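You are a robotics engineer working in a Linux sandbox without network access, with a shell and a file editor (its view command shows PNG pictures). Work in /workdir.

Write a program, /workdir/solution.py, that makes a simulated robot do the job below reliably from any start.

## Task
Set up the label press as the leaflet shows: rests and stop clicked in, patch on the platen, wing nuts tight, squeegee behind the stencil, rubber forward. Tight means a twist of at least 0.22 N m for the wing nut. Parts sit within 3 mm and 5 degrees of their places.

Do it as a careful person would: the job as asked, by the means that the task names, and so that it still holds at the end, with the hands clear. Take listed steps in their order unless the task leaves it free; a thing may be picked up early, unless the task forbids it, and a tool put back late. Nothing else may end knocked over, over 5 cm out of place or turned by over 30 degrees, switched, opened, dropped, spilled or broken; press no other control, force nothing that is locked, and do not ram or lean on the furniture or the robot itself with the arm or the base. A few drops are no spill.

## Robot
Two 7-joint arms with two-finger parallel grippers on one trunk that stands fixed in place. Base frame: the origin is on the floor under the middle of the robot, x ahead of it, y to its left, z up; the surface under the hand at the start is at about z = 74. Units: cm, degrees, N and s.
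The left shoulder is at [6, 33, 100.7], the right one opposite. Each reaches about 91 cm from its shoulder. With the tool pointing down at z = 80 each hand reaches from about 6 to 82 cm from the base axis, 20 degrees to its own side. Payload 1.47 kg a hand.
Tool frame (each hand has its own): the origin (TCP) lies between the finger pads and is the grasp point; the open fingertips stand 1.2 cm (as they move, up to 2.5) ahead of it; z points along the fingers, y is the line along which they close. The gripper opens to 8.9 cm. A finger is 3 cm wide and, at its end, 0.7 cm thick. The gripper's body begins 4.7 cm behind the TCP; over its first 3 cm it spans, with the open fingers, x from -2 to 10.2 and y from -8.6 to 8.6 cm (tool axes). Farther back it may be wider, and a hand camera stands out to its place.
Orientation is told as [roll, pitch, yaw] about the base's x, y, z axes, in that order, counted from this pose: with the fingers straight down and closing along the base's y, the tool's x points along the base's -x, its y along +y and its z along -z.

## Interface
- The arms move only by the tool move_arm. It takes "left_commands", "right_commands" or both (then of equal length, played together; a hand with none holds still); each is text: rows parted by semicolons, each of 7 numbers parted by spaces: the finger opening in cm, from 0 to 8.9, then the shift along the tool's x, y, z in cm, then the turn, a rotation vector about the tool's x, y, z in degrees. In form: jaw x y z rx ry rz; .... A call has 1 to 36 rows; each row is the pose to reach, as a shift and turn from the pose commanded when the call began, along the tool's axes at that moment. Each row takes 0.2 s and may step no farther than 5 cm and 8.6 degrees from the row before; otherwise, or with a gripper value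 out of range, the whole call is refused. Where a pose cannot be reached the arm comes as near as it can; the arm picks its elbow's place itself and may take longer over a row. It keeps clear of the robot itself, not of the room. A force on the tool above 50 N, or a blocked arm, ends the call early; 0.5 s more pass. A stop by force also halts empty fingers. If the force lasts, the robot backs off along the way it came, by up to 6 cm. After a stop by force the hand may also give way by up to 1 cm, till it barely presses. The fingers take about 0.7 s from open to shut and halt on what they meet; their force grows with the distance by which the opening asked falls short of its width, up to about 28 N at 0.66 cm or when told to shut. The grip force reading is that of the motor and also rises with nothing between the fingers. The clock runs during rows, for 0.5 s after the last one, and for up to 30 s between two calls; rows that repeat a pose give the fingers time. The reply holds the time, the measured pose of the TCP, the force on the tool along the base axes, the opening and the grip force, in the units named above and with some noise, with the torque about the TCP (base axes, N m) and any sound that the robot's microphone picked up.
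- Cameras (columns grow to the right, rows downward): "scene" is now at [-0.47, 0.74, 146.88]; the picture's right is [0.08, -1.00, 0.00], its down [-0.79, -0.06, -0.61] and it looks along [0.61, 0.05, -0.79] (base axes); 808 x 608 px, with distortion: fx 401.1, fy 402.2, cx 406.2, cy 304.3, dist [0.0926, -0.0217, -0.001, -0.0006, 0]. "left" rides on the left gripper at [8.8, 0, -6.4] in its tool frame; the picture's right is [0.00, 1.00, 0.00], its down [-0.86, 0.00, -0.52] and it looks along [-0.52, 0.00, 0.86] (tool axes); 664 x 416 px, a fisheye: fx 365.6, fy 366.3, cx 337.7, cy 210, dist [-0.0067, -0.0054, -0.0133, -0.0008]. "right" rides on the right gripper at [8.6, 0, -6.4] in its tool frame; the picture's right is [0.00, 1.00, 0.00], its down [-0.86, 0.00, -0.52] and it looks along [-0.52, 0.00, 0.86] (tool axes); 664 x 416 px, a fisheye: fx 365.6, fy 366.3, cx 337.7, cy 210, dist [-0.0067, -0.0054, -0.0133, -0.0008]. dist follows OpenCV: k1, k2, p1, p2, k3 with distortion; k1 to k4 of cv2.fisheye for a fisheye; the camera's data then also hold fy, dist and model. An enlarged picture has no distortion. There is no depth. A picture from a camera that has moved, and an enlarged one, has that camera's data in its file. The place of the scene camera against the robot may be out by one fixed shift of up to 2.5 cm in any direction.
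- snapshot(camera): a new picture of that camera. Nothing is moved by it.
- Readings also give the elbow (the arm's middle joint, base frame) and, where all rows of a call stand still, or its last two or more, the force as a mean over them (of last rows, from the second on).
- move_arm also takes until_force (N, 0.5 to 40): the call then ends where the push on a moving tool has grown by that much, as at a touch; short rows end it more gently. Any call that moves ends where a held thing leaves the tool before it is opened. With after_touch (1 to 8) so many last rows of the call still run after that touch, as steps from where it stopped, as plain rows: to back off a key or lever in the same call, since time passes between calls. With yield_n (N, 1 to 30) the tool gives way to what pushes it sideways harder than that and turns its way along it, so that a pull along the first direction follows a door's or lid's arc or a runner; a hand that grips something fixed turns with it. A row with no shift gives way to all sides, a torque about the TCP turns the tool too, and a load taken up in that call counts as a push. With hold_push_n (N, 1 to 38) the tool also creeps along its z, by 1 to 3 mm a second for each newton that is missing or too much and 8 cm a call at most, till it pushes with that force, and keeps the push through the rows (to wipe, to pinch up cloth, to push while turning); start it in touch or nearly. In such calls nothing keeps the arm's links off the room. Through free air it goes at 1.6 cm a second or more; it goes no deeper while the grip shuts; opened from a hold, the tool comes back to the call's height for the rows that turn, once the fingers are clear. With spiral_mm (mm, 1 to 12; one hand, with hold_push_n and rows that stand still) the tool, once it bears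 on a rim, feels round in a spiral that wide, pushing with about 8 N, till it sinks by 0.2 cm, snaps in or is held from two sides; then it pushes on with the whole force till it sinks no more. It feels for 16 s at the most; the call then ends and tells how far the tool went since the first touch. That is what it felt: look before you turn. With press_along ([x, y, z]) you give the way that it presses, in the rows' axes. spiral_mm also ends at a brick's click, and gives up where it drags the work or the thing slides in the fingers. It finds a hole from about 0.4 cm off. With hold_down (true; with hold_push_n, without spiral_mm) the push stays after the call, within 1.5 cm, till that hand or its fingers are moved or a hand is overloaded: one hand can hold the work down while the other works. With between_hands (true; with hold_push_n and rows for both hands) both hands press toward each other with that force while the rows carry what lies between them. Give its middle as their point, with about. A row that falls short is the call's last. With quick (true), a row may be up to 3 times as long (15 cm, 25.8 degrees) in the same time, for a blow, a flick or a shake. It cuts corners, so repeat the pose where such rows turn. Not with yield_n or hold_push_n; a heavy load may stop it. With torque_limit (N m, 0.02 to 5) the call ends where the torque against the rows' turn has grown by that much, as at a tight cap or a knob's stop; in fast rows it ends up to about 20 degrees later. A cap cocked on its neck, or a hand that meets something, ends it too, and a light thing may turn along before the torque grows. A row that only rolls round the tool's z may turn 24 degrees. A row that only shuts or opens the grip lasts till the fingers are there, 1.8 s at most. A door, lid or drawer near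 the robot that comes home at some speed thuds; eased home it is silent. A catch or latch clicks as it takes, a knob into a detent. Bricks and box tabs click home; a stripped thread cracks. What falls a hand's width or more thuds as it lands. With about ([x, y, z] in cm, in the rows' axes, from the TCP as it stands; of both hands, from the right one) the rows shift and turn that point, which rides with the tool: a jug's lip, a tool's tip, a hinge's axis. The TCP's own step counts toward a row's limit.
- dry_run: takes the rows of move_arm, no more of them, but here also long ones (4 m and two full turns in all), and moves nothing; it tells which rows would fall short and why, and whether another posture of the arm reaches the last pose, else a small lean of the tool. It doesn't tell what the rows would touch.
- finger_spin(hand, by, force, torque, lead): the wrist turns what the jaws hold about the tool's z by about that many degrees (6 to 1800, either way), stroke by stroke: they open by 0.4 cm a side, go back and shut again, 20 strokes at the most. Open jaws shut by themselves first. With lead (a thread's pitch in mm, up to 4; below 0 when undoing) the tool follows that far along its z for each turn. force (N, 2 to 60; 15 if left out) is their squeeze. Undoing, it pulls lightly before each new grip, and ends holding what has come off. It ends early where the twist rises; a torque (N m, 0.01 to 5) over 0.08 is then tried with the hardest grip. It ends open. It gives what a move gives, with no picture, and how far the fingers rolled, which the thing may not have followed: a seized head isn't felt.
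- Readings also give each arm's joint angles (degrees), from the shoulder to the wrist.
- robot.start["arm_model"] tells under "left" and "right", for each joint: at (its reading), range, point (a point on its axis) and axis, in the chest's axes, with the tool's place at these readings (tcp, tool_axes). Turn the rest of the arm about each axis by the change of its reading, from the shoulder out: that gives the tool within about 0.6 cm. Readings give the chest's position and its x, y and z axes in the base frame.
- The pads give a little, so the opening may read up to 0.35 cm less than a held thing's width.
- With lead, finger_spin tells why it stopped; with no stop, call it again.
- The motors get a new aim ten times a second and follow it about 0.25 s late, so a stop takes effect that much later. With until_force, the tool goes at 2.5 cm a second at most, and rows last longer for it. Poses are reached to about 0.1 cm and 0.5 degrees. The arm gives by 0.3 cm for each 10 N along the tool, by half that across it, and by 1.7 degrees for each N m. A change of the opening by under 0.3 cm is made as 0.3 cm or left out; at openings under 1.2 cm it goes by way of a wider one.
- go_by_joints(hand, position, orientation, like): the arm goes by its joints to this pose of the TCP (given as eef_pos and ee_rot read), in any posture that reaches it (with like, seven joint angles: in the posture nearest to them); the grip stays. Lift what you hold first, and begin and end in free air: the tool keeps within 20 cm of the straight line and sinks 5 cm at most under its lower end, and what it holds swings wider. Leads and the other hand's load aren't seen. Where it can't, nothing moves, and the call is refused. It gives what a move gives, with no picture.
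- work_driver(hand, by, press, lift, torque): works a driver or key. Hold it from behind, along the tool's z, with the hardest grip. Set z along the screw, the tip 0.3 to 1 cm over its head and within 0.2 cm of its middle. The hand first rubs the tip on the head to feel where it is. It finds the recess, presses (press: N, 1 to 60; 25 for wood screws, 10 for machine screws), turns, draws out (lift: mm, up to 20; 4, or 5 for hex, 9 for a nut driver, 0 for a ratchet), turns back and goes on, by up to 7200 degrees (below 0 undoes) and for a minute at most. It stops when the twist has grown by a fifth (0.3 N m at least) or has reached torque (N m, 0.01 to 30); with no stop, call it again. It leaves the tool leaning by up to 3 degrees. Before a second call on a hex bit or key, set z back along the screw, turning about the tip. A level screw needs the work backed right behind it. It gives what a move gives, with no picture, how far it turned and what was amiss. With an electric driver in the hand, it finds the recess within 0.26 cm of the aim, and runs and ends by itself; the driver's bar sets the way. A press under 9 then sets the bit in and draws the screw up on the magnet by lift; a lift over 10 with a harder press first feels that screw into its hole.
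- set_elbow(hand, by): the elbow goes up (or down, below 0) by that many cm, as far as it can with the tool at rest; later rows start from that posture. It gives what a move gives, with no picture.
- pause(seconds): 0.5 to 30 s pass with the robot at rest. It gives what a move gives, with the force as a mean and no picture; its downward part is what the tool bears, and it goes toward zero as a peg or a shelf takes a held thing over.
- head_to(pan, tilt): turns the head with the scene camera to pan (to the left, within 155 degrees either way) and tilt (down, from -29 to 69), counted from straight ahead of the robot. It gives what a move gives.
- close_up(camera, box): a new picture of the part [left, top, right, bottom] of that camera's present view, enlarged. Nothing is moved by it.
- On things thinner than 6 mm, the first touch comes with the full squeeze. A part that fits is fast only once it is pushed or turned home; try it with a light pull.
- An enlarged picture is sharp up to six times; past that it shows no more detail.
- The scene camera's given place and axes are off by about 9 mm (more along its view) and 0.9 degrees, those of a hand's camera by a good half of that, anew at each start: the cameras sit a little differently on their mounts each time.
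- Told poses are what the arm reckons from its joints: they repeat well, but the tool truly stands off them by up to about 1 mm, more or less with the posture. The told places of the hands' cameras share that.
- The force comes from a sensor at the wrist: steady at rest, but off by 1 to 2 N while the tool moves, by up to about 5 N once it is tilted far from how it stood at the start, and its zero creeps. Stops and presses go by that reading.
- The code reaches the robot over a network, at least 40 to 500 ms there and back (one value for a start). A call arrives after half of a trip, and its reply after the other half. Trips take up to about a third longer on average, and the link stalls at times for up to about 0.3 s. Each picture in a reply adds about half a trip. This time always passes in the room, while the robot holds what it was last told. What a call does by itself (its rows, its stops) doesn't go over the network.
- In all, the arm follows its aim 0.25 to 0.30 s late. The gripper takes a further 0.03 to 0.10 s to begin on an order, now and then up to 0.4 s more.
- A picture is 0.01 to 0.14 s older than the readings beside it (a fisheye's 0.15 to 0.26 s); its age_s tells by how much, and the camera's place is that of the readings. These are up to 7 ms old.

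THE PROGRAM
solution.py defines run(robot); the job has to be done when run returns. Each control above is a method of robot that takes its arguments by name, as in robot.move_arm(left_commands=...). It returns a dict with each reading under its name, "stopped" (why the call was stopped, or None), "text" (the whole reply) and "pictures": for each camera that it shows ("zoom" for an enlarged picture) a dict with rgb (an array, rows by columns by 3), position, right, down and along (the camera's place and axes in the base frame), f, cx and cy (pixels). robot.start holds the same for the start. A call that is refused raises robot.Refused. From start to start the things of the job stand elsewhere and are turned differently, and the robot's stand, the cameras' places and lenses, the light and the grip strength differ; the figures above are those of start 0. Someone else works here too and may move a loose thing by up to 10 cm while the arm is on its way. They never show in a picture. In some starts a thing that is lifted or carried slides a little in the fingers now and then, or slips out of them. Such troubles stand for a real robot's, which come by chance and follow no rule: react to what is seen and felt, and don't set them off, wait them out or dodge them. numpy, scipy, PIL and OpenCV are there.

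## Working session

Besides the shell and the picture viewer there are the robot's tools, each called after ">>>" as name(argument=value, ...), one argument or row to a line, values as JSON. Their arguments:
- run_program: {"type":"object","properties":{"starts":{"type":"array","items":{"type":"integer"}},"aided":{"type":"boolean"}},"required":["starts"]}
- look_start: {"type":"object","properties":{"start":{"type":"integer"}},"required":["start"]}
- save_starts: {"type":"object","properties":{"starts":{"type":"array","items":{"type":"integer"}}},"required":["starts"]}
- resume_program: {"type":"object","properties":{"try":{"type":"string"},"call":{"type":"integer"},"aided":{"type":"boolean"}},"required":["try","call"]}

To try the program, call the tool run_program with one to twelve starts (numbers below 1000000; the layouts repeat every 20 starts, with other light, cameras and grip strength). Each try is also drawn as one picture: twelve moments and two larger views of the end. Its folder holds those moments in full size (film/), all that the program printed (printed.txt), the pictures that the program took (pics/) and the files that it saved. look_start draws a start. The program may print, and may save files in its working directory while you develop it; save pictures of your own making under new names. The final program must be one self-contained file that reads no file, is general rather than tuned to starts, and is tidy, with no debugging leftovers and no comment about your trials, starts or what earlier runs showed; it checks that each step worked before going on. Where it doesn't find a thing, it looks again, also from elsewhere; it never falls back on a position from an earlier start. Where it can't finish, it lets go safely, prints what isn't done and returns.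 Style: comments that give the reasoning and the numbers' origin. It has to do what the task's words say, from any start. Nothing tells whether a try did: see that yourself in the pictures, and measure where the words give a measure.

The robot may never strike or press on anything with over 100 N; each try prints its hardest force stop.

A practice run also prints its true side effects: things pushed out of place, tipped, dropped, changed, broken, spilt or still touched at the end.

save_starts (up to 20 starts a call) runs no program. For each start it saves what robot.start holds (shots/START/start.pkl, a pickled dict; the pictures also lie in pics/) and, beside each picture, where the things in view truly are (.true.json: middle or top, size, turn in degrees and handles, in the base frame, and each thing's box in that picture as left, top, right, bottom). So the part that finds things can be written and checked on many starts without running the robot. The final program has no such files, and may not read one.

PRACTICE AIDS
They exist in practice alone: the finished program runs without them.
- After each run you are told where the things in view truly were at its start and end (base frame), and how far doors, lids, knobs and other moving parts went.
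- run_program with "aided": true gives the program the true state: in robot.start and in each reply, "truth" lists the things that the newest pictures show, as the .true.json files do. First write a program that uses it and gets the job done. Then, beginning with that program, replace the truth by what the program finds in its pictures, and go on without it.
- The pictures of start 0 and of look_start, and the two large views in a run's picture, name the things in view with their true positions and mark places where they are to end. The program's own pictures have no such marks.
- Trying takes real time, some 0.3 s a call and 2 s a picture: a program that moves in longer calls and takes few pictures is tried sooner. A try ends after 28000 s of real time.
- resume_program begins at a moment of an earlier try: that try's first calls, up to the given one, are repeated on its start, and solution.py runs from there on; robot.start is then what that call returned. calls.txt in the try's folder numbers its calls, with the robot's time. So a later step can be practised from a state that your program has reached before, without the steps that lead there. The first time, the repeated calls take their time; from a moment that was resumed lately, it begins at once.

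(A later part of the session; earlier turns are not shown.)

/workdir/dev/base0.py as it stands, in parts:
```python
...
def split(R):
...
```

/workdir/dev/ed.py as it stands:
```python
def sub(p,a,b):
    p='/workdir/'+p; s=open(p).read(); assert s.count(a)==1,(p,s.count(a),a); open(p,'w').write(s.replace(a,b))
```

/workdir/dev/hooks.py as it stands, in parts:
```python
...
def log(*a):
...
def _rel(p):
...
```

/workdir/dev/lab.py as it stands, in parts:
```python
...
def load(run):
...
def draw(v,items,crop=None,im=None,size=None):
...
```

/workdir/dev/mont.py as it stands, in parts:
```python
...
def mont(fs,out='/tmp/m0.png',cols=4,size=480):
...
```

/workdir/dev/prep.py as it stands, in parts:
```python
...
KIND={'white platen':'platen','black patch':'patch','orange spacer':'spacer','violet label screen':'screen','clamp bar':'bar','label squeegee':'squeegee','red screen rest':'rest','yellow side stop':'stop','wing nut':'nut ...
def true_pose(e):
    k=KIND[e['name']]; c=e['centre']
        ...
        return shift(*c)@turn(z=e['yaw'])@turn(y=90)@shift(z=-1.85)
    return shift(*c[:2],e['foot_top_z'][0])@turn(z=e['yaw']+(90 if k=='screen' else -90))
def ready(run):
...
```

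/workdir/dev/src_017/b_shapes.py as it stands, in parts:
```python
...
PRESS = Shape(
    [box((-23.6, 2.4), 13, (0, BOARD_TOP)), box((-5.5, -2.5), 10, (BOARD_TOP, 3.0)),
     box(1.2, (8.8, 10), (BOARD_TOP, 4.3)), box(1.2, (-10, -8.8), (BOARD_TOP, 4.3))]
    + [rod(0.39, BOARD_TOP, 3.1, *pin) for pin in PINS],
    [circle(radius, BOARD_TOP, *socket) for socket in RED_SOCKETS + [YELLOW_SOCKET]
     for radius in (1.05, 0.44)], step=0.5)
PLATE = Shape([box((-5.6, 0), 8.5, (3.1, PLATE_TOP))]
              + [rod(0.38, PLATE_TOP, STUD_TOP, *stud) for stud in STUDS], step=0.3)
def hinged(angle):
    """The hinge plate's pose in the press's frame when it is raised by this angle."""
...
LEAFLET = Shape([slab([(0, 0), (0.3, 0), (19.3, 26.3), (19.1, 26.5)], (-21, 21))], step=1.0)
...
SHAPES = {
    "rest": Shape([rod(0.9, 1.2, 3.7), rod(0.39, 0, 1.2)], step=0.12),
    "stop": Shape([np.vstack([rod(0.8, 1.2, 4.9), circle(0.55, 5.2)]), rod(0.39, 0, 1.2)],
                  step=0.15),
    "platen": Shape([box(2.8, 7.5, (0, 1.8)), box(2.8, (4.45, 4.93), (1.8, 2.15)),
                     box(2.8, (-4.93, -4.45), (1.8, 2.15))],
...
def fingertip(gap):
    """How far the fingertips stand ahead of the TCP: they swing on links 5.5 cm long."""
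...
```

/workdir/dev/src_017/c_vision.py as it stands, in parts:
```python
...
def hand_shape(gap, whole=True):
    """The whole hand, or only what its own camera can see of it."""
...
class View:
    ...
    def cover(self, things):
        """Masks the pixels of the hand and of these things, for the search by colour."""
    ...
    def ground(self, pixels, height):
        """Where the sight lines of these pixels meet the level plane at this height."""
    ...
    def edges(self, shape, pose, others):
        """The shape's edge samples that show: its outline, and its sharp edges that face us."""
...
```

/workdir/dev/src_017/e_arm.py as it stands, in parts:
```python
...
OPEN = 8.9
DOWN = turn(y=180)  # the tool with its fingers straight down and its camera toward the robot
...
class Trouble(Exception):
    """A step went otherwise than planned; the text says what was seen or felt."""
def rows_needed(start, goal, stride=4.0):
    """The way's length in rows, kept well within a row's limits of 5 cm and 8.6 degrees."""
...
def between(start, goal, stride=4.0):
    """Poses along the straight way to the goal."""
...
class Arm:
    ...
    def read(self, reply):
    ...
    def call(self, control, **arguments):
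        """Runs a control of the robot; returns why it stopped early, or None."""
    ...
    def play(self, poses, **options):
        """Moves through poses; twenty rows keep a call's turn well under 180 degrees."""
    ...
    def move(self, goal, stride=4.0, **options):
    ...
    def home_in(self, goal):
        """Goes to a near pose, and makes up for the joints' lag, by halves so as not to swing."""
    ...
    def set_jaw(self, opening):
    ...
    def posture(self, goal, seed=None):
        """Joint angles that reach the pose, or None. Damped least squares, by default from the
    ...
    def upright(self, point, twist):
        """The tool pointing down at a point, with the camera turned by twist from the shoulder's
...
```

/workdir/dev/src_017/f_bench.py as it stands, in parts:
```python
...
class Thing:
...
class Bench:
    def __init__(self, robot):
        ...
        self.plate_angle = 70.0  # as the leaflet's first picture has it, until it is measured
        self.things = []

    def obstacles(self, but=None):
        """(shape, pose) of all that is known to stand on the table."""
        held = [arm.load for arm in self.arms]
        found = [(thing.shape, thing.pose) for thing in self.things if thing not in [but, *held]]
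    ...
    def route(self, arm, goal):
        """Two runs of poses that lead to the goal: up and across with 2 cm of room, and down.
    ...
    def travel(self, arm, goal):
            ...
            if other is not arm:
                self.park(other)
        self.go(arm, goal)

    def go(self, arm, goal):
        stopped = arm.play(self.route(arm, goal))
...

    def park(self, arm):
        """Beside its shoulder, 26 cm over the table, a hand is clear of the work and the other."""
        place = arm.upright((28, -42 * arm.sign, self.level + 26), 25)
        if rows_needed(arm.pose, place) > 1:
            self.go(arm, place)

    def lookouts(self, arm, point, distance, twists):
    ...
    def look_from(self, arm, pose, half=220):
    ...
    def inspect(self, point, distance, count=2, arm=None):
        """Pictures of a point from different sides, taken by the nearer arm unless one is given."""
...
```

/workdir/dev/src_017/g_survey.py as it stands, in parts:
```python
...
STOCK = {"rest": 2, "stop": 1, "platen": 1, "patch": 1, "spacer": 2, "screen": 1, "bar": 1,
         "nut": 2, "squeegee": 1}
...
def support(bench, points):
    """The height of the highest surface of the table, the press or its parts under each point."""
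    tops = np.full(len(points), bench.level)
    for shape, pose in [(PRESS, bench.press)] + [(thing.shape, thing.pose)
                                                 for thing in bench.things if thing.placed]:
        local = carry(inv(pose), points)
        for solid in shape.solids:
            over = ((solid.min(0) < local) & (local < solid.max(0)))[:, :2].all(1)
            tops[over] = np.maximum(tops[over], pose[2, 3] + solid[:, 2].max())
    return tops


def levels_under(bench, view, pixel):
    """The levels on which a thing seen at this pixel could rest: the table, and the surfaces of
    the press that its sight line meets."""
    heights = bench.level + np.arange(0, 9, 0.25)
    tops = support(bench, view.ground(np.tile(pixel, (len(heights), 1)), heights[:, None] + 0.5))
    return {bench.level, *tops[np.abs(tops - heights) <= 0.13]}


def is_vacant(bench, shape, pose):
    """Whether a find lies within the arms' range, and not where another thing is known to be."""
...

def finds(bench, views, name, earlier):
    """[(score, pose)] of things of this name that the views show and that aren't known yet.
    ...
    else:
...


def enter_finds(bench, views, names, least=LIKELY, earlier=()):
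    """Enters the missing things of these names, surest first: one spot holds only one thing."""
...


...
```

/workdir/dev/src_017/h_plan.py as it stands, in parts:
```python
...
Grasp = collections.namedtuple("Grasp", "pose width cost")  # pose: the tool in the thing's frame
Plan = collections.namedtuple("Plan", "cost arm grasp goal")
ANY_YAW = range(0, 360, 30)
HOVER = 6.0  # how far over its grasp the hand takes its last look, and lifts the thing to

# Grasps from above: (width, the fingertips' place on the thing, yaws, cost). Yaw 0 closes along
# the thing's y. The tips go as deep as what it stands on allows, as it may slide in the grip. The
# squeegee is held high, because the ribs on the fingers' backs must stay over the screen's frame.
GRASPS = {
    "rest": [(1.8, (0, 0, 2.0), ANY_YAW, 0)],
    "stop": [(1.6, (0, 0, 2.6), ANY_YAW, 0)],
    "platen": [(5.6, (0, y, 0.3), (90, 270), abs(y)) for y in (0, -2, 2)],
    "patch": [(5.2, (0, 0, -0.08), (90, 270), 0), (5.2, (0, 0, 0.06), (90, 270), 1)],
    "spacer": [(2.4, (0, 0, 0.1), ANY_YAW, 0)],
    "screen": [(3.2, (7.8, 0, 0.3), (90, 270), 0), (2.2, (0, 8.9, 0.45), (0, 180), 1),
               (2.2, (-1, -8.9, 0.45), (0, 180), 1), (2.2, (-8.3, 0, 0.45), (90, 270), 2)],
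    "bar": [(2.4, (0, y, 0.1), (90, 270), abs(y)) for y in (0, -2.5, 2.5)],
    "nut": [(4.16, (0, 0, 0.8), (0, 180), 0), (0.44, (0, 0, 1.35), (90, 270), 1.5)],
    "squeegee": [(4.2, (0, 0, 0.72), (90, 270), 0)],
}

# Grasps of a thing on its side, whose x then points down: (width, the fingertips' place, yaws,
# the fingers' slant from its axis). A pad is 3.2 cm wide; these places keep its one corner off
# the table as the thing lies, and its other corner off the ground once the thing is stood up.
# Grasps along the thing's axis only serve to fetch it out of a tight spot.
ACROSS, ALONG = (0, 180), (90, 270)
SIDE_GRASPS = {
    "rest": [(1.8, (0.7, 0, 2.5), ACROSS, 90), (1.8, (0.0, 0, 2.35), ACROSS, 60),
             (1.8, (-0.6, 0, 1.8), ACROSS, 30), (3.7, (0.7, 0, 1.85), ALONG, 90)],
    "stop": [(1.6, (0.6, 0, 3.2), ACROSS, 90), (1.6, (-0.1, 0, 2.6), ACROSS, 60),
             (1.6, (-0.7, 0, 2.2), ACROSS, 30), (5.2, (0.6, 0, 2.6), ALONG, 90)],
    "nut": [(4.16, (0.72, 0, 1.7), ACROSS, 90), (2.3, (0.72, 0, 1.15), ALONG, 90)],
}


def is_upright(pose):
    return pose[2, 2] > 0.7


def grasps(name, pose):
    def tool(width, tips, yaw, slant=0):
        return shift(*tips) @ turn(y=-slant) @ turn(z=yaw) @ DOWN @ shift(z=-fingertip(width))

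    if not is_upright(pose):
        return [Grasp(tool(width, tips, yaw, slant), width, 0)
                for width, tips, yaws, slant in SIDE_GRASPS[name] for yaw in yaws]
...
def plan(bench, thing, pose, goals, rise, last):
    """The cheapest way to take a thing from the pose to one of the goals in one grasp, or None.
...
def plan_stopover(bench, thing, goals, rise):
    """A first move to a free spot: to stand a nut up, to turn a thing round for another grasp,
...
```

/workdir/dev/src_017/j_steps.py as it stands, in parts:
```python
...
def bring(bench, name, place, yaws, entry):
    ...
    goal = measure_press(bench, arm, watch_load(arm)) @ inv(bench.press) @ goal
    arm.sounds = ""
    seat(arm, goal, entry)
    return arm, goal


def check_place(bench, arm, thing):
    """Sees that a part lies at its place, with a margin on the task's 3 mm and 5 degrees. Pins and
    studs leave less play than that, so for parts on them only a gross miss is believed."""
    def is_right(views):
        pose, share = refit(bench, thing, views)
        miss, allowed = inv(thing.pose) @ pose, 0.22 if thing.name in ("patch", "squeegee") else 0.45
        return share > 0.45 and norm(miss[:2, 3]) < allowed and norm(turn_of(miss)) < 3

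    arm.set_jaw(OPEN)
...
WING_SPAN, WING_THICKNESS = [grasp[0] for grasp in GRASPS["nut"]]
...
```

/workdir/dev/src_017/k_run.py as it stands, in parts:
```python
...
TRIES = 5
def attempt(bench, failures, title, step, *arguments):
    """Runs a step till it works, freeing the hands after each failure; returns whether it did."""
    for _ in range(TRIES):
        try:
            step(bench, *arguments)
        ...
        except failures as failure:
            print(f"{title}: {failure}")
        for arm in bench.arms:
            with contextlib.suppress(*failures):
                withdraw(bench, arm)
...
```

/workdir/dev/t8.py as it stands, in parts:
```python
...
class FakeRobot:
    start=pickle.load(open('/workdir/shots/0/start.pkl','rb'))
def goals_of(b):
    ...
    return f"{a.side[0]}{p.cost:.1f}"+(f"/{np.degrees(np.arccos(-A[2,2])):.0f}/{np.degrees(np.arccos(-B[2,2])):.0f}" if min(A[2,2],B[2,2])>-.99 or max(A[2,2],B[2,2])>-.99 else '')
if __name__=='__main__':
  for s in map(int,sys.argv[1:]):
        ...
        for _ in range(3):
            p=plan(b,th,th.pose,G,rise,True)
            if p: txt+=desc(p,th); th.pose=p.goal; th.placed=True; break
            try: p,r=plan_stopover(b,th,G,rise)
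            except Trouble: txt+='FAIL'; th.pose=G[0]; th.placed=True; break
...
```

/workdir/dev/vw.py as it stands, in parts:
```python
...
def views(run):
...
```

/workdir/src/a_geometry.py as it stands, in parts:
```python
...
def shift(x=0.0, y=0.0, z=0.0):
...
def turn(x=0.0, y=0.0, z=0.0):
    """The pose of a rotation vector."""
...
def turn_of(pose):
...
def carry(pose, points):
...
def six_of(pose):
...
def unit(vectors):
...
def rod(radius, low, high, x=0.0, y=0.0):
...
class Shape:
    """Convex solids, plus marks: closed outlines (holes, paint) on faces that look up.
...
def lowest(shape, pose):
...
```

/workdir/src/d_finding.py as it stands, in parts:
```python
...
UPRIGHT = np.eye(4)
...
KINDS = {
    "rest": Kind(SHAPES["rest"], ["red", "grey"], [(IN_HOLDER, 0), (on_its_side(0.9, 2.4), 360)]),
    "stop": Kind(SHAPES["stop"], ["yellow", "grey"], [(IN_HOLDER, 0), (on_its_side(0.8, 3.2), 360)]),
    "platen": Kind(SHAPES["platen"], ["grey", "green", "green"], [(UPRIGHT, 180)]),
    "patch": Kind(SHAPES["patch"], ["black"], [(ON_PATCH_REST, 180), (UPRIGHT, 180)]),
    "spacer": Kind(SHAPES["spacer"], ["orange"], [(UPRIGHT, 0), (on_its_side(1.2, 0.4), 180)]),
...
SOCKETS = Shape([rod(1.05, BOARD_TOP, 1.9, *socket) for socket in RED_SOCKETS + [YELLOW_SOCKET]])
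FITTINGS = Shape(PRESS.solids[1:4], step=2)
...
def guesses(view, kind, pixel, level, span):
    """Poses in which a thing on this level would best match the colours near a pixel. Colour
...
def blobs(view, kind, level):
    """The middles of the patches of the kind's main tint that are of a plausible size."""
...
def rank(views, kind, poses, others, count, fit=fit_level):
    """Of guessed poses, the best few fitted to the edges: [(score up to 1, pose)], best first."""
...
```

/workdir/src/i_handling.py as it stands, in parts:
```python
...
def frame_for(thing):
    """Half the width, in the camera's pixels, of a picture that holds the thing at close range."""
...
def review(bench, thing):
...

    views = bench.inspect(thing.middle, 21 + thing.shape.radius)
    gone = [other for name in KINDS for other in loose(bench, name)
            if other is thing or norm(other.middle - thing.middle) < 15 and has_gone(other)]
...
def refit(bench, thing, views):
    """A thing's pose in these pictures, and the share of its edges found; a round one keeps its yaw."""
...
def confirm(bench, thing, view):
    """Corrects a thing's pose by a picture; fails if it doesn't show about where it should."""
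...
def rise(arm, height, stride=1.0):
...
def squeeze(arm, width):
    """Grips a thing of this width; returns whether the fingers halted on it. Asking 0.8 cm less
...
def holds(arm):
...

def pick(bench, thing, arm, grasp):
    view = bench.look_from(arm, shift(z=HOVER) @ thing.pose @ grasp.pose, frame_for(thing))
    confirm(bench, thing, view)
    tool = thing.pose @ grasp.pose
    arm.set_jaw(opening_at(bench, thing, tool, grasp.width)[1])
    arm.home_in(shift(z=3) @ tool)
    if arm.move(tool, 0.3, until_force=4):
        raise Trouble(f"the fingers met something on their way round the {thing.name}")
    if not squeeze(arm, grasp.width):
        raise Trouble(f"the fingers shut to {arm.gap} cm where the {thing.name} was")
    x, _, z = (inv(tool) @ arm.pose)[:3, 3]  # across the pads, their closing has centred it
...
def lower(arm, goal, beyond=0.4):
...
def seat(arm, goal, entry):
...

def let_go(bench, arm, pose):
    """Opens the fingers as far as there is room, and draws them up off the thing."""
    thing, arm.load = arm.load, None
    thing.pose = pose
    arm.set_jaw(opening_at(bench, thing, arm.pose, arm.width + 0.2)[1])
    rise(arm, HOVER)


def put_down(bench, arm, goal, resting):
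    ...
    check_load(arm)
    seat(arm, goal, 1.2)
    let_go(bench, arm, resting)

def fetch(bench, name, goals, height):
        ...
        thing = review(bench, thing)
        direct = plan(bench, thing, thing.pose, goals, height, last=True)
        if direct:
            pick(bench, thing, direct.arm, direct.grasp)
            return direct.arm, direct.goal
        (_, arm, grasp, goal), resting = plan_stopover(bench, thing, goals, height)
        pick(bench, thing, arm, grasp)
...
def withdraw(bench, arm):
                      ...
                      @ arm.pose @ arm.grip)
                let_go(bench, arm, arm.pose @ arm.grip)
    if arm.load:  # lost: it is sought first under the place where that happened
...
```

```bash
cd /workdir; python - <<'E'
import sys,re; sys.path.insert(0,'dev')
from ed import sub
# ---- bench
sub('src/f_bench.py','''        self.things = []

''','''        self.things = []
        self.errand = None  # the arm last sent somewhere, and where to
        self.mishaps = []  # the errands on which the present step has failed so far

''')
sub('src/f_bench.py','''                self.park(other)
        self.go(arm, goal)
''','''                self.park(other)
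        self.errand = arm, goal
        self.go(arm, goal)
''')
sub('src/f_bench.py','''    def park(self, arm):
        """Beside its shoulder, 26 cm over the table, a hand is clear of the work and the other."""
        place = arm.upright((28, -42 * arm.sign, self.level + 26), 25)
        if rows_needed(arm.pose, place) > 1:
            self.go(arm, place)
''','''    def berth(self, arm):
        """Beside its shoulder, 26 cm over the table, a hand is clear of the work and the other."""
        return arm.upright((28, -42 * arm.sign, self.level + 26), 25)

    def park(self, arm):
        if rows_needed(arm.pose, self.berth(arm)) > 1:
            self.go(arm, self.berth(arm))
''')
# ---- survey
sub('src/g_survey.py','''    """The height of the highest surface of the table, the press or its parts under each point."""
    tops = np.full(len(points), bench.level)
    for shape, pose in [(PRESS, bench.press)] + [(thing.shape, thing.pose)
                                                 for thing in bench.things if thing.placed]:
        local = carry(inv(pose), points)
        for solid in shape.solids:
            over = ((solid.min(0) < local) & (local < solid.max(0)))[:, :2].all(1)
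            tops[over] = np.maximum(tops[over], pose[2, 3] + solid[:, 2].max())
    return tops
''','''    """The height of the highest broad, level surface under each point."""
    tops = np.full(len(points), bench.level)
    for shape, pose in bench.obstacles():
        local = carry(inv(pose), points)
        for solid in shape.solids if pose[2, 2] > 0.999 and shape is not LEAFLET else []:
            if np.ptp(solid, axis=0)[:2].min() > 2:
                over = ((solid.min(0) < local) & (local < solid.max(0)))[:, :2].all(1)
                tops[over] = np.maximum(tops[over], pose[2, 3] + solid[:, 2].max())
    return tops
''')
sub('src/g_survey.py','''    """The levels on which a thing seen at this pixel could rest: the table, and the surfaces of
    the press that its sight line meets."""
    heights = bench.level + np.arange(0, 9, 0.25)
    tops = support(bench, view.ground(np.tile(pixel, (len(heights), 1)), heights[:, None] + 0.5))
    return {bench.level, *tops[np.abs(tops - heights) <= 0.13]}
''','''    """The levels of the surfaces that the sight line of this pixel meets, besides the table's."""
    heights = bench.level + np.arange(0, 9, 0.25)
    tops = support(bench, view.ground(np.tile(pixel, (len(heights), 1)), heights[:, None] + 0.5))
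    return set(tops[np.abs(tops - heights) <= 0.13]) - {bench.level}
''')
s=open('src/g_survey.py').read()
a=s.index('def finds('); b=s.index('def enter_finds(')
s=s[:a]+'''def lookalikes(bench, kind):
    """The known things that have a kind's main tint, or nearly."""
    found = [(LEAFLET, bench.leaflet)] + [
        (thing.shape, thing.pose) for thing in bench.things
        if thing.placed and KINDS[thing.name].tints[0] == kind.tints[0]]
    if kind.tints[0] in ("grey", "black"):
        return found + [(FITTINGS, bench.press), (PLATE, bench.press @ hinged(bench.plate_angle))]
    return found + [(SOCKETS, bench.press)]


def finds(bench, views, name, earlier):
    """[(score, pose)] of things of this name that the views show and that aren't known yet.

    A thing is sought on the table and at its earlier poses. After a mishap it may also have come
    to lie on other things, or aslant at any height; that fits more freely, and so counts for less.
    """
    def guessed(view, pixel, levels):
        return [(level, pose) for level in levels
                for pose in guesses(view, kind, pixel, level, 1 + kind.shape.radius / 2)
                if is_vacant(bench, kind.shape, pose)]

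    kind, others = KINDS[name], bench.obstacles()
    resting, aslant = [thing.pose for thing in earlier if thing.name == name], []
    for view in views:
        view.cover(lookalikes(bench, kind))
        for pixel in blobs(view, kind, bench.level):
            resting += [pose for _, pose in guessed(view, pixel, [bench.level])]
            if bench.mishaps:
                resting += [pose for level, pose in guessed(view, pixel, levels_under(bench, view, pixel))
                            if abs(support(bench, carry(pose, [kind.shape.middle]))[0] - level) < 0.2]
                aslant += [pose for _, pose in guessed(view, pixel, bench.level + np.arange(0.5, 9, 1.5))]
    count = 2 * STOCK.get(name, 1)
    return rank(views, kind, resting, others, 4 + count) + [
        (score - 0.04, pose) for score, pose in rank(views, kind, aslant, others, 2 + count, fit_aslant)]


'''+s[b:]
open('src/g_survey.py','w').write(s)

# ---- plan
s=open('src/h_plan.py').read()
a=s.index('# Grasps from above')
s=s[:a]+'''# Grasps from above: (width, the fingertips' place on the thing, yaws, cost). Yaw 0 closes along
# the thing's y. The tips go as deep as what it stands on allows, as it may slide in the grip. The
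# squeegee is held high, because the ribs on the fingers' backs must stay over the screen's frame.
ACROSS, ALONG = (0, 180), (90, 270)
GRASPS = {
    "rest": [(1.8, (0, 0, 2.0), ANY_YAW, 0)],
    "stop": [(1.6, (0, 0, 2.6), ANY_YAW, 0)],
    "platen": [(5.6, (0, y, 0.3), ALONG, abs(y)) for y in (0, -2, 2, -5.5, 5.5)],
    "patch": [(5.2, (0, 0, -0.08), ALONG, 0)]
    + [(5.2, (0, y, 0.06), ALONG, 1 + abs(y)) for y in (0, -2.5, 2.5)],
    "spacer": [(2.4, (0, 0, 0.1), ANY_YAW, 0)],
    "screen": [(3.2, (7.8, 0, 0.3), ALONG, 0), (2.2, (-8.3, 0, 0.45), ALONG, 2)]
    + [(2.2, (x, y, 0.45), ACROSS, 1 + abs(x)) for x in (0, -4, 3) for y in (-8.9, 8.9)],
    "bar": [(2.4, (0, y, 0.1), ALONG, abs(y)) for y in (0, -2.5, 2.5, -6, 6)],
    "nut": [(4.16, (0, 0, 0.8), ACROSS, 0), (0.44, (0, 0, 1.35), ALONG, 1.5)],
    "squeegee": [(4.2, (0, 0, 0.72), ALONG, 0)]
    + [(4.2, (0, y, 0.45), ALONG, 2 + abs(y)) for y in (0, -3, 3)],
}

# Grasps of a thing on its side, whose x then points down: (width, the fingertips' place, yaws,
# the fingers' slant from its axis). A pad is 3.2 cm wide; these places keep its one corner off
# the table as the thing lies, and its other corner off the ground once the thing is stood up.
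# The last ones of each thing only serve to fetch it out of a tight spot.
SIDE_GRASPS = {
    "rest": [(1.8, (0.7, 0, 2.5), ACROSS, 90), (1.8, (0.0, 0, 2.35), ACROSS, 60),
             (1.8, (-0.6, 0, 1.8), ACROSS, 30), (3.7, (0.7, 0, 1.85), ALONG, 90)],
    "stop": [(1.6, (0.6, 0, 3.2), ACROSS, 90), (1.6, (-0.1, 0, 2.6), ACROSS, 60),
             (1.6, (-0.7, 0, 2.2), ACROSS, 30), (5.2, (0.6, 0, 2.6), ALONG, 90)],
    "spacer": [(2.4, (0.5, 0, 1.1), ACROSS, 90), (2.4, (0.5, 0, -0.3), ACROSS, 90),
               (0.8, (0.3, 0, 0.4), ALONG, 90)],
    "nut": [(4.16, (0.85, 0, 1.9), ACROSS, 90), (4.16, (0.85, 0, 0.9), ACROSS, 90),
            (2.3, (0.72, 0, 1.15), ALONG, 90)],
}


def leaning(radius, angle):
    return shift(x=radius) @ turn(y=angle) @ shift(x=-radius)


# On the rim of its foot, a nut tips upright from up to 45 degrees, a spacer from up to 70. So they
# may be let go leaning, and the hand that took them from above stays off the table.
LEANING = {"nut": leaning(0.9, 27), "spacer": leaning(1.2, 52)}


def is_upright(pose):
    return pose[2, 2] > 0.7


def unroll(pose):
    """The turn about its own axis after which the x of a thing on its side points down."""
    return turn(z=np.degrees(np.arctan2(-pose[2, 1], -pose[2, 0])))


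def grasps(name, pose):
    def tool(width, tips, yaw, slant=0):
        return shift(*tips) @ turn(y=-slant) @ turn(z=yaw) @ DOWN @ shift(z=-fingertip(width))

    if not is_upright(pose):
        return [Grasp(unroll(pose) @ tool(width, tips, yaw, slant), width, 0)
                for width, tips, yaws, slant in SIDE_GRASPS.get(name, []) for yaw in yaws]
    found = [Grasp(tool(width, tips, yaw), width, cost)
             for width, tips, yaws, cost in GRASPS[name] for yaw in yaws]
    if SHAPES[name].radius < 3:  # narrower than a pad, so the pad can stand aside from an obstacle
        found += [Grasp(grasp.pose @ shift(x=x), grasp.width, grasp.cost + 1.5)
                  for grasp in found for x in (-0.8, 0.8)]
    for grasp in list(found):
        if name not in ("patch", "squeegee"):  # thick enough for a shallower hold
            found.append(Grasp(grasp.pose @ shift(z=-0.3), grasp.width, grasp.cost + 4))
        for side in (-1, 1):  # leaning by 12 degrees, over a corner of the pads, gains 5 cm of reach
            corner = shift(1.5 * side, 0, fingertip(grasp.width))
            found.append(Grasp(grasp.pose @ corner @ turn(y=-12 * side) @ inv(corner), grasp.width,
                               grasp.cost + 5))
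    return sorted(found, key=lambda grasp: grasp.cost)


def over(tool, height):
    """The tool drawn up by this height, as steeply as the plane of its pads allows."""
    return shift(*height * unit((0, 0, 1) - tool[2, 1] * tool[:3, 1])) @ tool


def opening_at(bench, thing, tool, width):
    """The opening for fingers round a thing of this width, with the room to their sides; the
    widest that leaves as much room outside them as inside, or failing that the best."""
    def rate(spare):
        opening = round(min(width + 2 * spare, OPEN), 1)
        if bench.room(hand_shape(opening), tool, thing, 0.1) < 0.03:
            return -1, opening
        return min(spare, bench.room(hand_shape(opening), over(tool, 0.6), thing, 0.7)), opening

    best = rate(0.7)
    return best if best[0] > 0.5 else max(best, rate(0.45), rate(0.25))


def effort(bench, arm, thing, tool, width, rise):
    """The cost of having the tool here, and rise above it: infinite without reach or room."""
    joints = arm.posture(tool)
    if joints is None or arm.posture(shift(z=rise) @ tool, joints) is None:
        return np.inf
    room, _ = opening_at(bench, thing, tool, width)
    if room < 0.1:
        return np.inf
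    # A stretched elbow (joint 4 under 50 degrees) and a wrist near its limit leave no reserve.
    strain = max(50 - joints[3], 0) / 15 + max(abs(joints[6]) - 140, 0) / 15 + abs(joints[6]) / 1000
    # The robot keeps a hand from coming near the other one, parked; and a failed way may fail again.
    berth = bench.berth(bench.arms[arm is bench.arms[0]])
    crowding = max(28 - norm((berth - tool)[:2, 3]), 0) + abs(tool[1, 3] - arm.shoulder[1]) / 100
    failures = sum(other is arm and rows_needed(goal, tool, 5.0) < 2 for other, goal in bench.mishaps)
    return 6 * (0.7 - room) + strain + crowding + 2 * failures


def free_spots(bench, thing):
    """Places on the table with 4 cm of room all round the thing, each at least 10 cm from the
    ones before, nearest first. The table's edge isn't known, so none lies nearer to the robot
    than the things on it do."""
    reach = thing.shape.radius + 4
    disc = Shape([rod(reach, 0.1, 3)], step=2)
    nearest = min(carry(pose, shape.corners)[:, 0].min() for shape, pose in bench.obstacles())
    spots = [np.array([x, y, bench.level]) for x in np.arange(nearest + reach - 3, 70, 2.5)
             for y in np.arange(-45, 46, 2.5)]
    taken = []
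    for spot in sorted(spots, key=lambda spot: norm(spot - (40, 0, bench.level))):
        if (all(norm(spot - other) >= 10 for other in taken)
                and bench.room(disc, shift(*spot), thing, 0.05) > 0):
            taken.append(spot)
            yield shift(*spot)


class Planner:
    """Weighs the ways to bring a thing to one of its goals, where it must be able to rise."""

    def __init__(self, bench, thing, goals, rise):
        self.bench, self.thing, self.goals, self.rise, self.known = bench, thing, goals, rise, {}

    def effort(self, arm, tool, width, rise):
        key = (arm.side, width, rise, *tool.round(2).flat)
        if key not in self.known:
            self.known[key] = effort(self.bench, arm, self.thing, tool, width, rise)
        return self.known[key]

    def cheapest(self, pose, options, goals, rise):
        best = Plan(np.inf, None, None, None)
        for grasp, arm in itertools.product(options, self.bench.arms):
            if grasp.cost >= best.cost:
                break
            first = grasp.cost + self.effort(arm, pose @ grasp.pose, grasp.width, HOVER)
            for goal in goals if first < best.cost else []:
                total = first + self.effort(arm, goal @ grasp.pose, grasp.width, rise)
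                if total < best.cost:
                    best = Plan(total, arm, grasp, goal)
        return best if best.arm else None

    def direct(self, pose):
        """The cheapest way from this pose to a goal in one grasp, or None. To be turned, a nut
        has to be held by its wing tips and from straight above."""
        options = grasps(self.thing.name, pose)
        if self.thing.name == "nut":
            options = [grasp for grasp in options if grasp.cost == 0 and is_upright(pose)]
        return self.cheapest(pose, options, self.goals, self.rise)

    def stopover(self):
        """A first move to a free spot: to stand a thing up, to turn it round for another grasp,
        or to pass it to the other arm. A spot from which one grasp leads to the goal comes first.
        Returns the plan, and the pose in which the thing will rest."""
        name, pose = self.thing.name, self.thing.pose
        ways = [(UPRIGHT, UPRIGHT, True)]  # how it is let go, how it rests, whether it is the last stop
        if not is_upright(pose):
            roll = inv(unroll(pose))
            lying = KINDS[name].restings[-1][0] @ roll
            ways = [(LEANING[name] @ roll, UPRIGHT, last) for last in (True, False) if name in LEANING]
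            ways += [(lying, lying, name not in LEANING)]
        options, spots = grasps(name, pose), list(itertools.islice(free_spots(self.bench, self.thing), 8))
        for (release, resting, last), spot in itertools.product(ways, spots):
            found = []
            for place in (spot @ turn(z=yaw) for yaw in range(0, 360, 45)):
                first = self.cheapest(pose, options, [place @ release], 4.0)
                second = first and self.direct(place @ resting) if last else first
                if second:
                    found.append((first.cost + second.cost, first, place @ resting))
            if found:
                return min(found, key=lambda way: way[0])[1:]
        raise Trouble(f"no grasp brings the {name} to its place")
'''
open('src/h_plan.py','w').write(s)

# ---- handling
sub('src/i_handling.py','''    views = bench.inspect(thing.middle, 21 + thing.shape.radius)
''','''    views = bench.inspect(thing.middle, 21 + thing.shape.radius, 3 if bench.mishaps else 2)
''')
sub('src/i_handling.py','''def pick(bench, thing, arm, grasp):
    view = bench.look_from(arm, shift(z=HOVER) @ thing.pose @ grasp.pose, frame_for(thing))
    confirm(bench, thing, view)
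    tool = thing.pose @ grasp.pose
    arm.set_jaw(opening_at(bench, thing, tool, grasp.width)[1])
    arm.home_in(shift(z=3) @ tool)
    if arm.move(tool, 0.3, until_force=4):
        raise Trouble(f"the fingers met something on their way round the {thing.name}")
    if not squeeze(arm, grasp.width):
''','''def reach_round(bench, thing, arm, tool, width):
    """Brings open fingers down round a thing. Where the grasp needs all the depth there is, they
    feel for the ground, and then leave room for the way their tips swing down as they shut."""
    arm.set_jaw(opening_at(bench, thing, tool, width)[1])
    arm.home_in(over(tool, 3))
    if arm.move(tool, 0.3, until_force=4):
        raise Trouble(f"the fingers met something on their way round the {thing.name}")
    if bench.room(hand_shape(round(width, 1)), tool, thing, 0.1) < 0.08:
        touched = arm.move(over(tool, -0.6), 0.1, until_force=3)
        arm.move(over(arm.pose, fingertip(width) - fingertip(arm.gap) + 0.06) if touched else tool, 0.2)


def pick(bench, thing, arm, grasp):
    view = bench.look_from(arm, over(thing.pose @ grasp.pose, HOVER), frame_for(thing))
    confirm(bench, thing, view)
    tool = thing.pose @ grasp.pose
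    reach_round(bench, thing, arm, tool, grasp.width)
    if not squeeze(arm, grasp.width):
''')
sub('src/i_handling.py','''def let_go(bench, arm, pose):
    """Opens the fingers as far as there is room, and draws them up off the thing."""
    thing, arm.load = arm.load, None
    thing.pose = pose
    arm.set_jaw(opening_at(bench, thing, arm.pose, arm.width + 0.2)[1])
    rise(arm, HOVER)
''','''def seat_between_ribs(arm, goal):
    """The platen's ribs are 3.5 mm high and leave the patch under 2 mm of play to each side; where
    it lands on one, it is tried a little to the left and to the right."""
    for aside in (0, 0.15, -0.15, 0.3, -0.3):
        arm.home_in(shift(z=0.9) @ goal @ shift(y=aside) @ inv(arm.grip))
        if lower(arm, goal) < 0.22 or not holds(arm):
            return
    raise Trouble("the patch does not get between the ribs")


def let_go(arm, pose):
    """Opens the fingers by 3 mm a side, which fits in anywhere, and draws them up off the thing."""
    arm.load.pose, arm.load = pose, None
    arm.set_jaw(arm.width + 0.6)
    rise(arm, HOVER)
''')
sub('src/i_handling.py','''    seat(arm, goal, 1.2)
    let_go(bench, arm, resting)''','''    seat(arm, goal, 1.2)
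    let_go(arm, resting)''')
sub('src/i_handling.py','''        direct = plan(bench, thing, thing.pose, goals, height, last=True)
''','''        planner = Planner(bench, thing, goals, height)
        direct = planner.direct(thing.pose)
''')
sub('src/i_handling.py','plan_stopover(bench, thing, goals, height)','planner.stopover()')
sub('src/i_handling.py','let_go(bench, arm, arm.pose @ arm.grip)','let_go(arm, arm.pose @ arm.grip)')
sub('src/j_steps.py','''    arm.sounds = ""
    seat(arm, goal, entry)
''','''    arm.sounds = ""
    if name == "patch":
        seat_between_ribs(arm, goal)
    else:
        seat(arm, goal, entry)
''')
sub('src/j_steps.py','''    """Sees that a part lies at its place, with a margin on the task's 3 mm and 5 degrees. Pins and
    studs leave less play than that, so for parts on them only a gross miss is believed."""
    def is_right(views):
        pose, share = refit(bench, thing, views)
        miss, allowed = inv(thing.pose) @ pose, 0.22 if thing.name in ("patch", "squeegee") else 0.45
        return share > 0.45 and norm(miss[:2, 3]) < allowed and norm(turn_of(miss)) < 3
''','''    """Sees that a part lies at its place, with a margin on the task's 3 mm and 5 degrees. Pins,
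    studs and ribs leave less play than that, so where they hold it only a gross miss is believed."""
    def is_right(views):
        pose, share = refit(bench, thing, views)
        miss = inv(thing.pose) @ pose
        allowed = {"patch": (0.22, 0.45), "squeegee": 0.21}.get(thing.name, 0.45)
        return share > 0.45 and norm(miss[:2, 3] / allowed) < 1 and norm(turn_of(miss)) < 3
''')
s=open('src/j_steps.py').read().replace('let_go(bench, arm,','let_go(arm,'); open('src/j_steps.py','w').write(s)
sub('src/k_run.py','''    for _ in range(TRIES):
        try:''','''    bench.mishaps = []
    for _ in range(TRIES):
        try:''')
sub('src/k_run.py','''            print(f"{title}: {failure}")
''','''            print(f"{title}: {failure}")
            bench.mishaps.append(bench.errand)
''')
sub('dev/t8.py',"p=plan(b,th,th.pose,G,rise,True)","pl=Planner(b,th,G,rise); p=pl.direct(th.pose)")
sub('dev/t8.py',"plan_stopover(b,th,G,rise)","pl.stopover()")
E
grep -n "over" src/i_handling.py src/j_steps.py src/g_survey.py | grep -v '"""' | grep -E "\bover\b" | head -30
```

```text
src/i_handling.py:84:    arm.home_in(over(tool, 3))
src/i_handling.py:88:        touched = arm.move(over(tool, -0.6), 0.1, until_force=3)
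src/i_handling.py:89:        arm.move(over(arm.pose, fingertip(width) - fingertip(arm.gap) + 0.06) if touched else tool, 0.2)
src/i_handling.py:93:    view = bench.look_from(arm, over(thing.pose @ grasp.pose, HOVER), frame_for(thing))
src/i_handling.py:161:        over = lower(arm, goal)
src/i_handling.py:162:        if over > SEATED and holds(arm):
src/i_handling.py:165:            over = lower(arm, goal)
src/i_handling.py:166:        if over <= SEATED or not holds(arm):  # if it has slipped out here, it may have fallen right
src/i_handling.py:168:        rise(arm, entry + 2 - over, 0.4)
src/i_handling.py:170:    raise Trouble(f"the {arm.load.name} stays {over:.1f} cm over its place")
src/j_steps.py:105:    over, push = arm.pose[2, 3] - tool[2, 3], arm.force[2] - unloaded
src/j_steps.py:107:    if not touched or abs(over) > SEATED or "snap" not in arm.sounds and push < 38:
src/j_steps.py:117:NUT_GRIP = GRASPS["nut"][0][1][2] + fingertip(WING_SPAN)  # the TCP's height over the nut's foot
src/j_steps.py:118:THREAD_START, BAR_TOP = 7.8, 7.1  # a nut slips 0.7 cm over the stud's tip before its thread takes
src/j_steps.py:193:        before, over = progress_of(arm), nut.pose[2, 3] - arm.press[2, 3] - BAR_TOP
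src/j_steps.py:194:        stopped = roll(arm, WOUND_UP - before, 15 if over > 0.2 else 6, torque_limit=0.08)
src/j_steps.py:197:        if stopped and over < 0.4:
src/g_survey.py:10:# Places (x, outward y, twist) 32 cm over the table, above the leaflet's top. From the first three
src/g_survey.py:117:                over = ((solid.min(0) < local) & (local < solid.max(0)))[:, :2].all(1)
src/g_survey.py:118:                tops[over] = np.maximum(tops[over], pose[2, 3] + solid[:, 2].max())
```

```bash
cd /workdir; sed -i -E 's/\bover\((tool|arm\.pose|thing\.pose)/drawn_up(\1/g' src/h_plan.py src/i_handling.py; python - <<'E'
import sys,re; sys.path.insert(0,'dev')
from ed import sub
sub('src/f_bench.py','self.errand = None  # the arm','self.errand = self.arms[0], self.arms[0].pose  # the arm')
sub('src/i_handling.py','''        thing, arm.load = arm.load, None
        pose = arm.pose @ arm.grip
        floor = support(bench, carry(pose, [thing.shape.middle]))[0]
        thing.pose = shift(z=floor - lowest(thing.shape, pose)) @ pose
''','''        shape, pose = arm.load.shape, arm.pose @ arm.grip
        floor = support(bench, carry(pose, [shape.middle]))[0]
        arm.load.pose, arm.load = shift(z=floor - lowest(shape, pose)) @ pose, None
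''')
E
cat > dev/x5.py <<'E'

# ===== experiment: forced drops =====
_DROP={'armed':False,'rng':None}
_go0=Bench.go
def _go(bench, arm, goal):
    if arm.load and _DROP['armed'] and holds(arm):
        _DROP['armed']=False; rng=_DROP['rng']
        path=bench.route(arm,goal); path+=between(path[-1],goal); n=len(path); u=rng.random()
        k=1 if u<.08 else n if u>.8 else int(rng.uniform(.45,1)*n)
        first=max(k-4,0)
        if first: arm.play(path[:first])
        part=(path+[goal]*2)[first:k+2]; text='; '.join(' '.join('%.4f'%v for v in (arm.jaw if first+i<k else arm.width+.8,*six_of(inv(arm.aim)@p))) for i,p in enumerate(part))
        arm.call('move_arm',**{arm.side+'_commands':text}); j=arm.jaw; arm.set_jaw(arm.width+.8); arm.set_jaw(j)
        log('DROP',arm.load.name,k,n,_rel(carry(arm.pose@arm.grip,arm.load.shape.middle)))
        raise Trouble('forced drop')
    return _go0(bench,arm,goal)
Bench.go=_go
_attempt0=attempt
def attempt(bench, failures, title, step, *a):
    if _DROP['rng'] is None: _DROP['rng']=np.random.default_rng(int(abs(bench.arms[0].pose[0,3])*1000))
    _DROP['armed']=_DROP['rng'].random()<(.35 if step is click_in else .6)
    log('STEP',title)
    return _attempt0(bench,failures,title,step,*a)
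def run_down(bench,arm,nut): pass
def tighten(bench,arm,nut):
    arm.set_jaw(WING_SPAN+1.2); rise(arm,HOVER)
E
dev/build.sh dev dev/x5.py; cd dev; (python t8.py 0 1 2 3 5 6 7 9 > /tmp/p1.txt &  python t8.py 10 11 12 13 16 17 4 8 14 15 18 19 > /tmp/p2.txt; wait); cat /tmp/p1.txt /tmp/p2.txt
```

```text
1934 solution.py
0 sto:r0.4 res:r0.7 res:r0.5 pla:l0.5 pat:r0.6 spa:r0.4 spa:r6.0/12/12 scr:l0.5 bar:l0.4 nut:l0.7 nut:l0.6 squ:r3.4 10
1 sto:r0.5 res:l0.5 res:r0.6 pla:l0.5 pat:r0.7 spa:l0.6 spa:l0.4 scr:l0.5 bar:l0.4 nut:r0.5/0/63@62,-28>r0.6 nut:l0.7 squ:l3.4 6
2 sto:r0.5 res:l0.6 res:r0.6 pla:l0.4 pat:r0.6 spa:l1.9 spa:r0.6 scr:l0.4 bar:l0.5 nut:r2.0@44,-15>r0.6 nut:r3.3/0/63@44,-10>l0.6 squ:r3.5 8
3 sto:r0.4 res:r0.6 res:r0.5 pla:l0.4 pat:r0.5 spa:r0.6 spa:l0.6 scr:l0.5 bar:l0.4 nut:l3.9/0/63@39,25>l0.5 nut:r0.6 squ:r3.4 6
5 sto:r0.3 res:r0.6 res:r0.4 pla:l0.4 pat:r0.5 spa:r2.1 spa:l0.5 scr:l0.4 bar:l0.4 nut:l3.5/0/63@39,25>l0.5 nut:r0.6 squ:r3.3 7
6 sto:r0.4 res:r0.7 res:r0.5 pla:l0.4 pat:r0.5 spa:r0.6 spa:l0.5 scr:l0.5 bar:l0.6 nut:r0.5 nut:r0.5/0/63@39,-15>r0.6 squ:r3.2 5
7 sto:r0.3 res:r0.6 res:r0.4 pla:l0.4 pat:r0.5 spa:r1.9 spa:r0.6 scr:l0.4 bar:l5.4/12/12 nut:r2.5 nut:l1.2/0/63@41,-15>r0.6 squ:r8.3/12/12 7
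9 sto:r0.4 res:r0.7 res:r0.5 pla:l0.4 pat:r0.6 spa:r0.4 spa:r0.5 scr:l0.4 bar:l0.4 nut:r3.7/0/63@46,-15>r0.6 nut:r0.5 squ:r3.4 5
10 sto:r0.6 res:l0.5 res:r0.6 pla:l0.4 pat:r0.7 spa:l0.6 spa:l0.5 scr:l0.4 bar:l0.3 nut:l2.2/0/63@40,-5>l0.7 nut:r0.7@41,-6>r2.4/0/63@40,-5>l0.6 squ:r3.4 9
11 sto:r0.3 res:r0.5 res:r0.4 pla:l0.5 pat:r0.5 spa:r0.4 spa:r0.6 scr:l0.5 bar:l0.5 nut:r1.0 nut:l2.5/0/63@41,20>l0.5 squ:r3.2 6
12 sto:r0.3 res:r0.4 res:r0.3 pla:l2.6 pat:r0.5 spa:r0.4 spa:r0.5 scr:l0.7 bar:l0.6 nut:r0.7/0/63@41,15>l0.6 nut:r0.4 squ:r3.1 7
13 sto:r0.3 res:r0.6 res:r0.4 pla:l0.5 pat:r0.5 spa:r0.4 spa:l0.7 scr:l0.5 bar:l0.4 nut:l1.1/0/63@44,-15>r0.5 nut:r1.9/0/63@44,-15>r0.7 squ:r3.4 10
16 sto:r0.5 res:l0.6 res:r0.6 pla:l0.4 pat:r0.6 spa:r0.4 spa:r0.7 scr:l0.6 bar:l1.9 nut:r0.6 nut:r0.5/0/63@42,-10>l0.7 squ:l3.4 7
17 sto:r0.3 res:r6.8@39,21>l0.5/30/60 res:r0.3 pla:l0.5 pat:r0.5 spa:r0.3 spa:r0.6 scr:l1.0 bar:l0.7 nut:r0.4 nut:r5.8/0/63@40,20>l0.5 squ:r3.3 11
4 sto:r0.3 res:r0.5 res:r0.3 pla:l0.5 pat:r0.5 spa:r0.5 spa:r2.2 scr:l0.5 bar:l0.6 nut:r0.4 nut:r0.4 squ:r3.3 4
8 sto:r0.3 res:r0.6 res:r0.4 pla:l3.0 pat:r0.5 spa:r0.3 spa:r0.6 scr:l0.6 bar:l0.5 nut:r2.0 nut:r0.5 squ:r3.2 3
14 sto:r0.3 res:r0.5 res:r0.4 pla:l0.5 pat:r0.5 spa:r0.4 spa:r0.5 scr:l0.5 bar:l0.6 nut:r0.5 nut:r0.5 squ:r3.2 2
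15 sto:r0.4 res:r0.7 res:r0.5 pla:l0.4 pat:r0.5 spa:r0.4 spa:l0.6 scr:l0.4 bar:l0.6 nut:r0.5 nut:r0.6 squ:r3.3 2
18 sto:r0.4 res:r0.6 res:r0.5 pla:l0.4 pat:r0.5 spa:r0.5 spa:r0.5 scr:l0.5 bar:l0.6 nut:r0.5 nut:r0.5 squ:r3.3 2
19 sto:r0.2 res:r0.5 res:r0.3 pla:l0.5 pat:r0.5 spa:r0.4 spa:r0.5 scr:l0.5 bar:l0.7 nut:r0.4 nut:r0.5 squ:r3.3 3
```

```bash
cd /workdir; python - <<'E'
import sys,re; sys.path.insert(0,'dev')
from ed import sub
sub('src/h_plan.py','(4.2, (0, y, 0.45), ALONG, 2 + abs(y))','(4.2, (0, y, 0.2), ALONG, 2 + abs(y))')
sub('src/h_plan.py','''    for grasp in list(found):
        if name not in ("patch", "squeegee"):  # thick enough for a shallower hold
            found''','''    for grasp in found[name == "squeegee" and 2:]:  # its high hold has too little of the pads to spare
        if name != "patch":  # a shallower hold
            found''')
sub('src/h_plan.py','''    for grasp in found[name == "squeegee" and 2:]:  # its high hold has too little of the pads to spare
''','''    for grasp in list(found):
        if name == "squeegee" and grasp.cost == 0:  # the high hold has none of the pads to spare
            continue
''')
E
cd dev; python t8.py 7 0
cat > t10.py <<'E'
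"""offline: review-like search on the views of a run at given call numbers.  t10.py RUN name n1,n2,.. [wary]"""
from vw import *
import lab
G=lab.__dict__
from prep import KIND
class FakeRobot:
    start=pickle.load(open('/workdir/shots/0/start.pkl','rb'))
def bench_at(d):
    b=Bench(FakeRobot); e=d['bench']; b.level,b.press,b.leaflet,b.plate_angle=e['level'],e['press'],e['leaflet'],e['plate']
    for n,p,pl in e['things']: b.things.append(Thing(n,p)); b.things[-1].placed=pl
    return b
def truth_of(W,name): return [e for w in W for e in w.d['truth'] if KIND.get(e['name'])==name]
def report(W,name,F):
    for s,T in sorted(F,key=lambda f:-f[0])[:5]:
        c=carry(T,SHAPES[name].middle); E=truth_of(W,name); e=min(E,key=lambda e:norm(c-e['centre'])) if E else None
        print('  %.2f'%s,c,'tilt %.0f'%np.degrees(np.arccos(np.clip(T[2,2],-1,1))),'roll %.0f'%np.degrees(np.arcsin(T[2,1])), *(('err',c-e['centre'],'true tilt',e['tilt'],e['foot_top_z']) if e else ()))
def case(run,name,ns,wary):
    V,get=views(run); W=[get(i) for i,v in enumerate(V) if v['n'] in ns]; b=bench_at(W[-1].d); b.mishaps=[0]*wary
    w=W[0]; look=w.ground(np.array([332,332.]),b.level+2)[0]
    old=[min(loose_(b,name),key=lambda t:norm(t.middle-look))] if loose_(b,name) else []
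    b.things=[t for t in b.things if t not in old]
    return W,b,old
def loose_(b,name): return [t for t in b.things if t.name==name and not t.placed]
if __name__=='__main__':
    run,name,ns=sys.argv[1],sys.argv[2],list(map(int,sys.argv[3].split(',')))
    W,b,old=case(run,name,ns,len(sys.argv)>4); t=time.time(); F=finds(b,W,name,old); print(round(time.time()-t,1),'s'); report(W,name,F)
    if F:
        T=max(F,key=lambda f:f[0])[1]; mont([draw(w,[(SHAPES[name],T,b.obstacles())],crop=50) for w in W if w.edges(SHAPES[name],T,[]).any()],cols=3,size=400)
E
grep -n -E "picture|PICK|finds" ../runs/017_start210/log.txt | sed -n '/^49/,/^73/p' | cut -c1-150 | head -50
```

```text
7 sto:r0.3 res:r0.6 res:r0.4 pla:l0.4 pat:r0.5 spa:r1.9 spa:r0.6 scr:l0.4 bar:l5.4/12/12 nut:r2.5 nut:l1.2/0/63@41,-15>r0.6 squ:l15.3 9
0 sto:r0.4 res:r0.7 res:r0.5 pla:l0.5 pat:r0.6 spa:r0.4 spa:r6.0/12/12 scr:l0.5 bar:l0.4 nut:l0.7 nut:l0.6 squ:r3.4 8
490:  #473 picture r
493:  #477 picture r
494: finds nut [(0.84, -5.2, -17.2, 0.9, 'side'), (0.49, -5.6, -17.3, 1.2, 'up'), (0.46, -5.5, -16.6, 1.2, 'up'), (0.45, -5.6, -17.1, 1.2, 'up')] vs t
495:PICK nut right cost 0 width 2.3 [ -5.16 -17.21   0.91]
498:  #481 picture r
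507:  #490 picture r
514:  #497 picture r
525:  #507 picture r
528:  #511 picture r
529: finds nut [(0.73, -12.7, -30.3, 0.9, 'side'), (0.48, -12.6, -29.9, 1.2, 'up'), (0.47, -13.1, -30.1, 1.2, 'up'), (0.41, -13.5, -31.1, 1.2, 'up')] 
530:PICK nut left cost 0 width 4.16 [-12.69 -30.29   0.91]
538:  #520 picture l
555:  #536 picture r
559:  #541 picture r
560: finds nut [(0.82, -14.6, -20.9, 0.9, 'side'), (0.45, -14.5, -20.3, 1.2, 'up'), (0.42, -14.5, -20.1, 1.2, 'up')] vs truth [-0.03  0.02  0.07] tilt
561:PICK nut left cost 0 width 4.16 [-14.58 -20.9    0.91]
569:  #550 picture l
575:  #556 picture l
583:  #564 picture l
597:  #577 picture r
600:  #581 picture r
601: finds nut [(0.79, -15.0, -20.0, 1.2, 'up'), (0.44, -14.8, -19.9, 0.9, 'side'), (0.38, -15.5, -19.7, 0.9, 'side'), (0.38, -15.6, -20.1, 0.9, 'side
602:PICK nut left cost 0 width 4.16 [-15.04 -19.96   1.16]
611:  #591 picture l
617:  #597 picture l
625:  #605 picture l
709:  #686 picture r
712:  #690 picture r
713: finds nut [(0.73, -12.9, -30.5, 0.9, 'side'), (0.47, -12.9, -30.2, 1.2, 'up'), (0.47, -13.3, -30.4, 1.2, 'up'), (0.41, -13.4, -31.3, 1.2, 'up')] 
714:PICK nut right cost 0 width 4.16 [-12.9  -30.51   0.91]
719:  #696 picture r
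732:  #708 picture r
```

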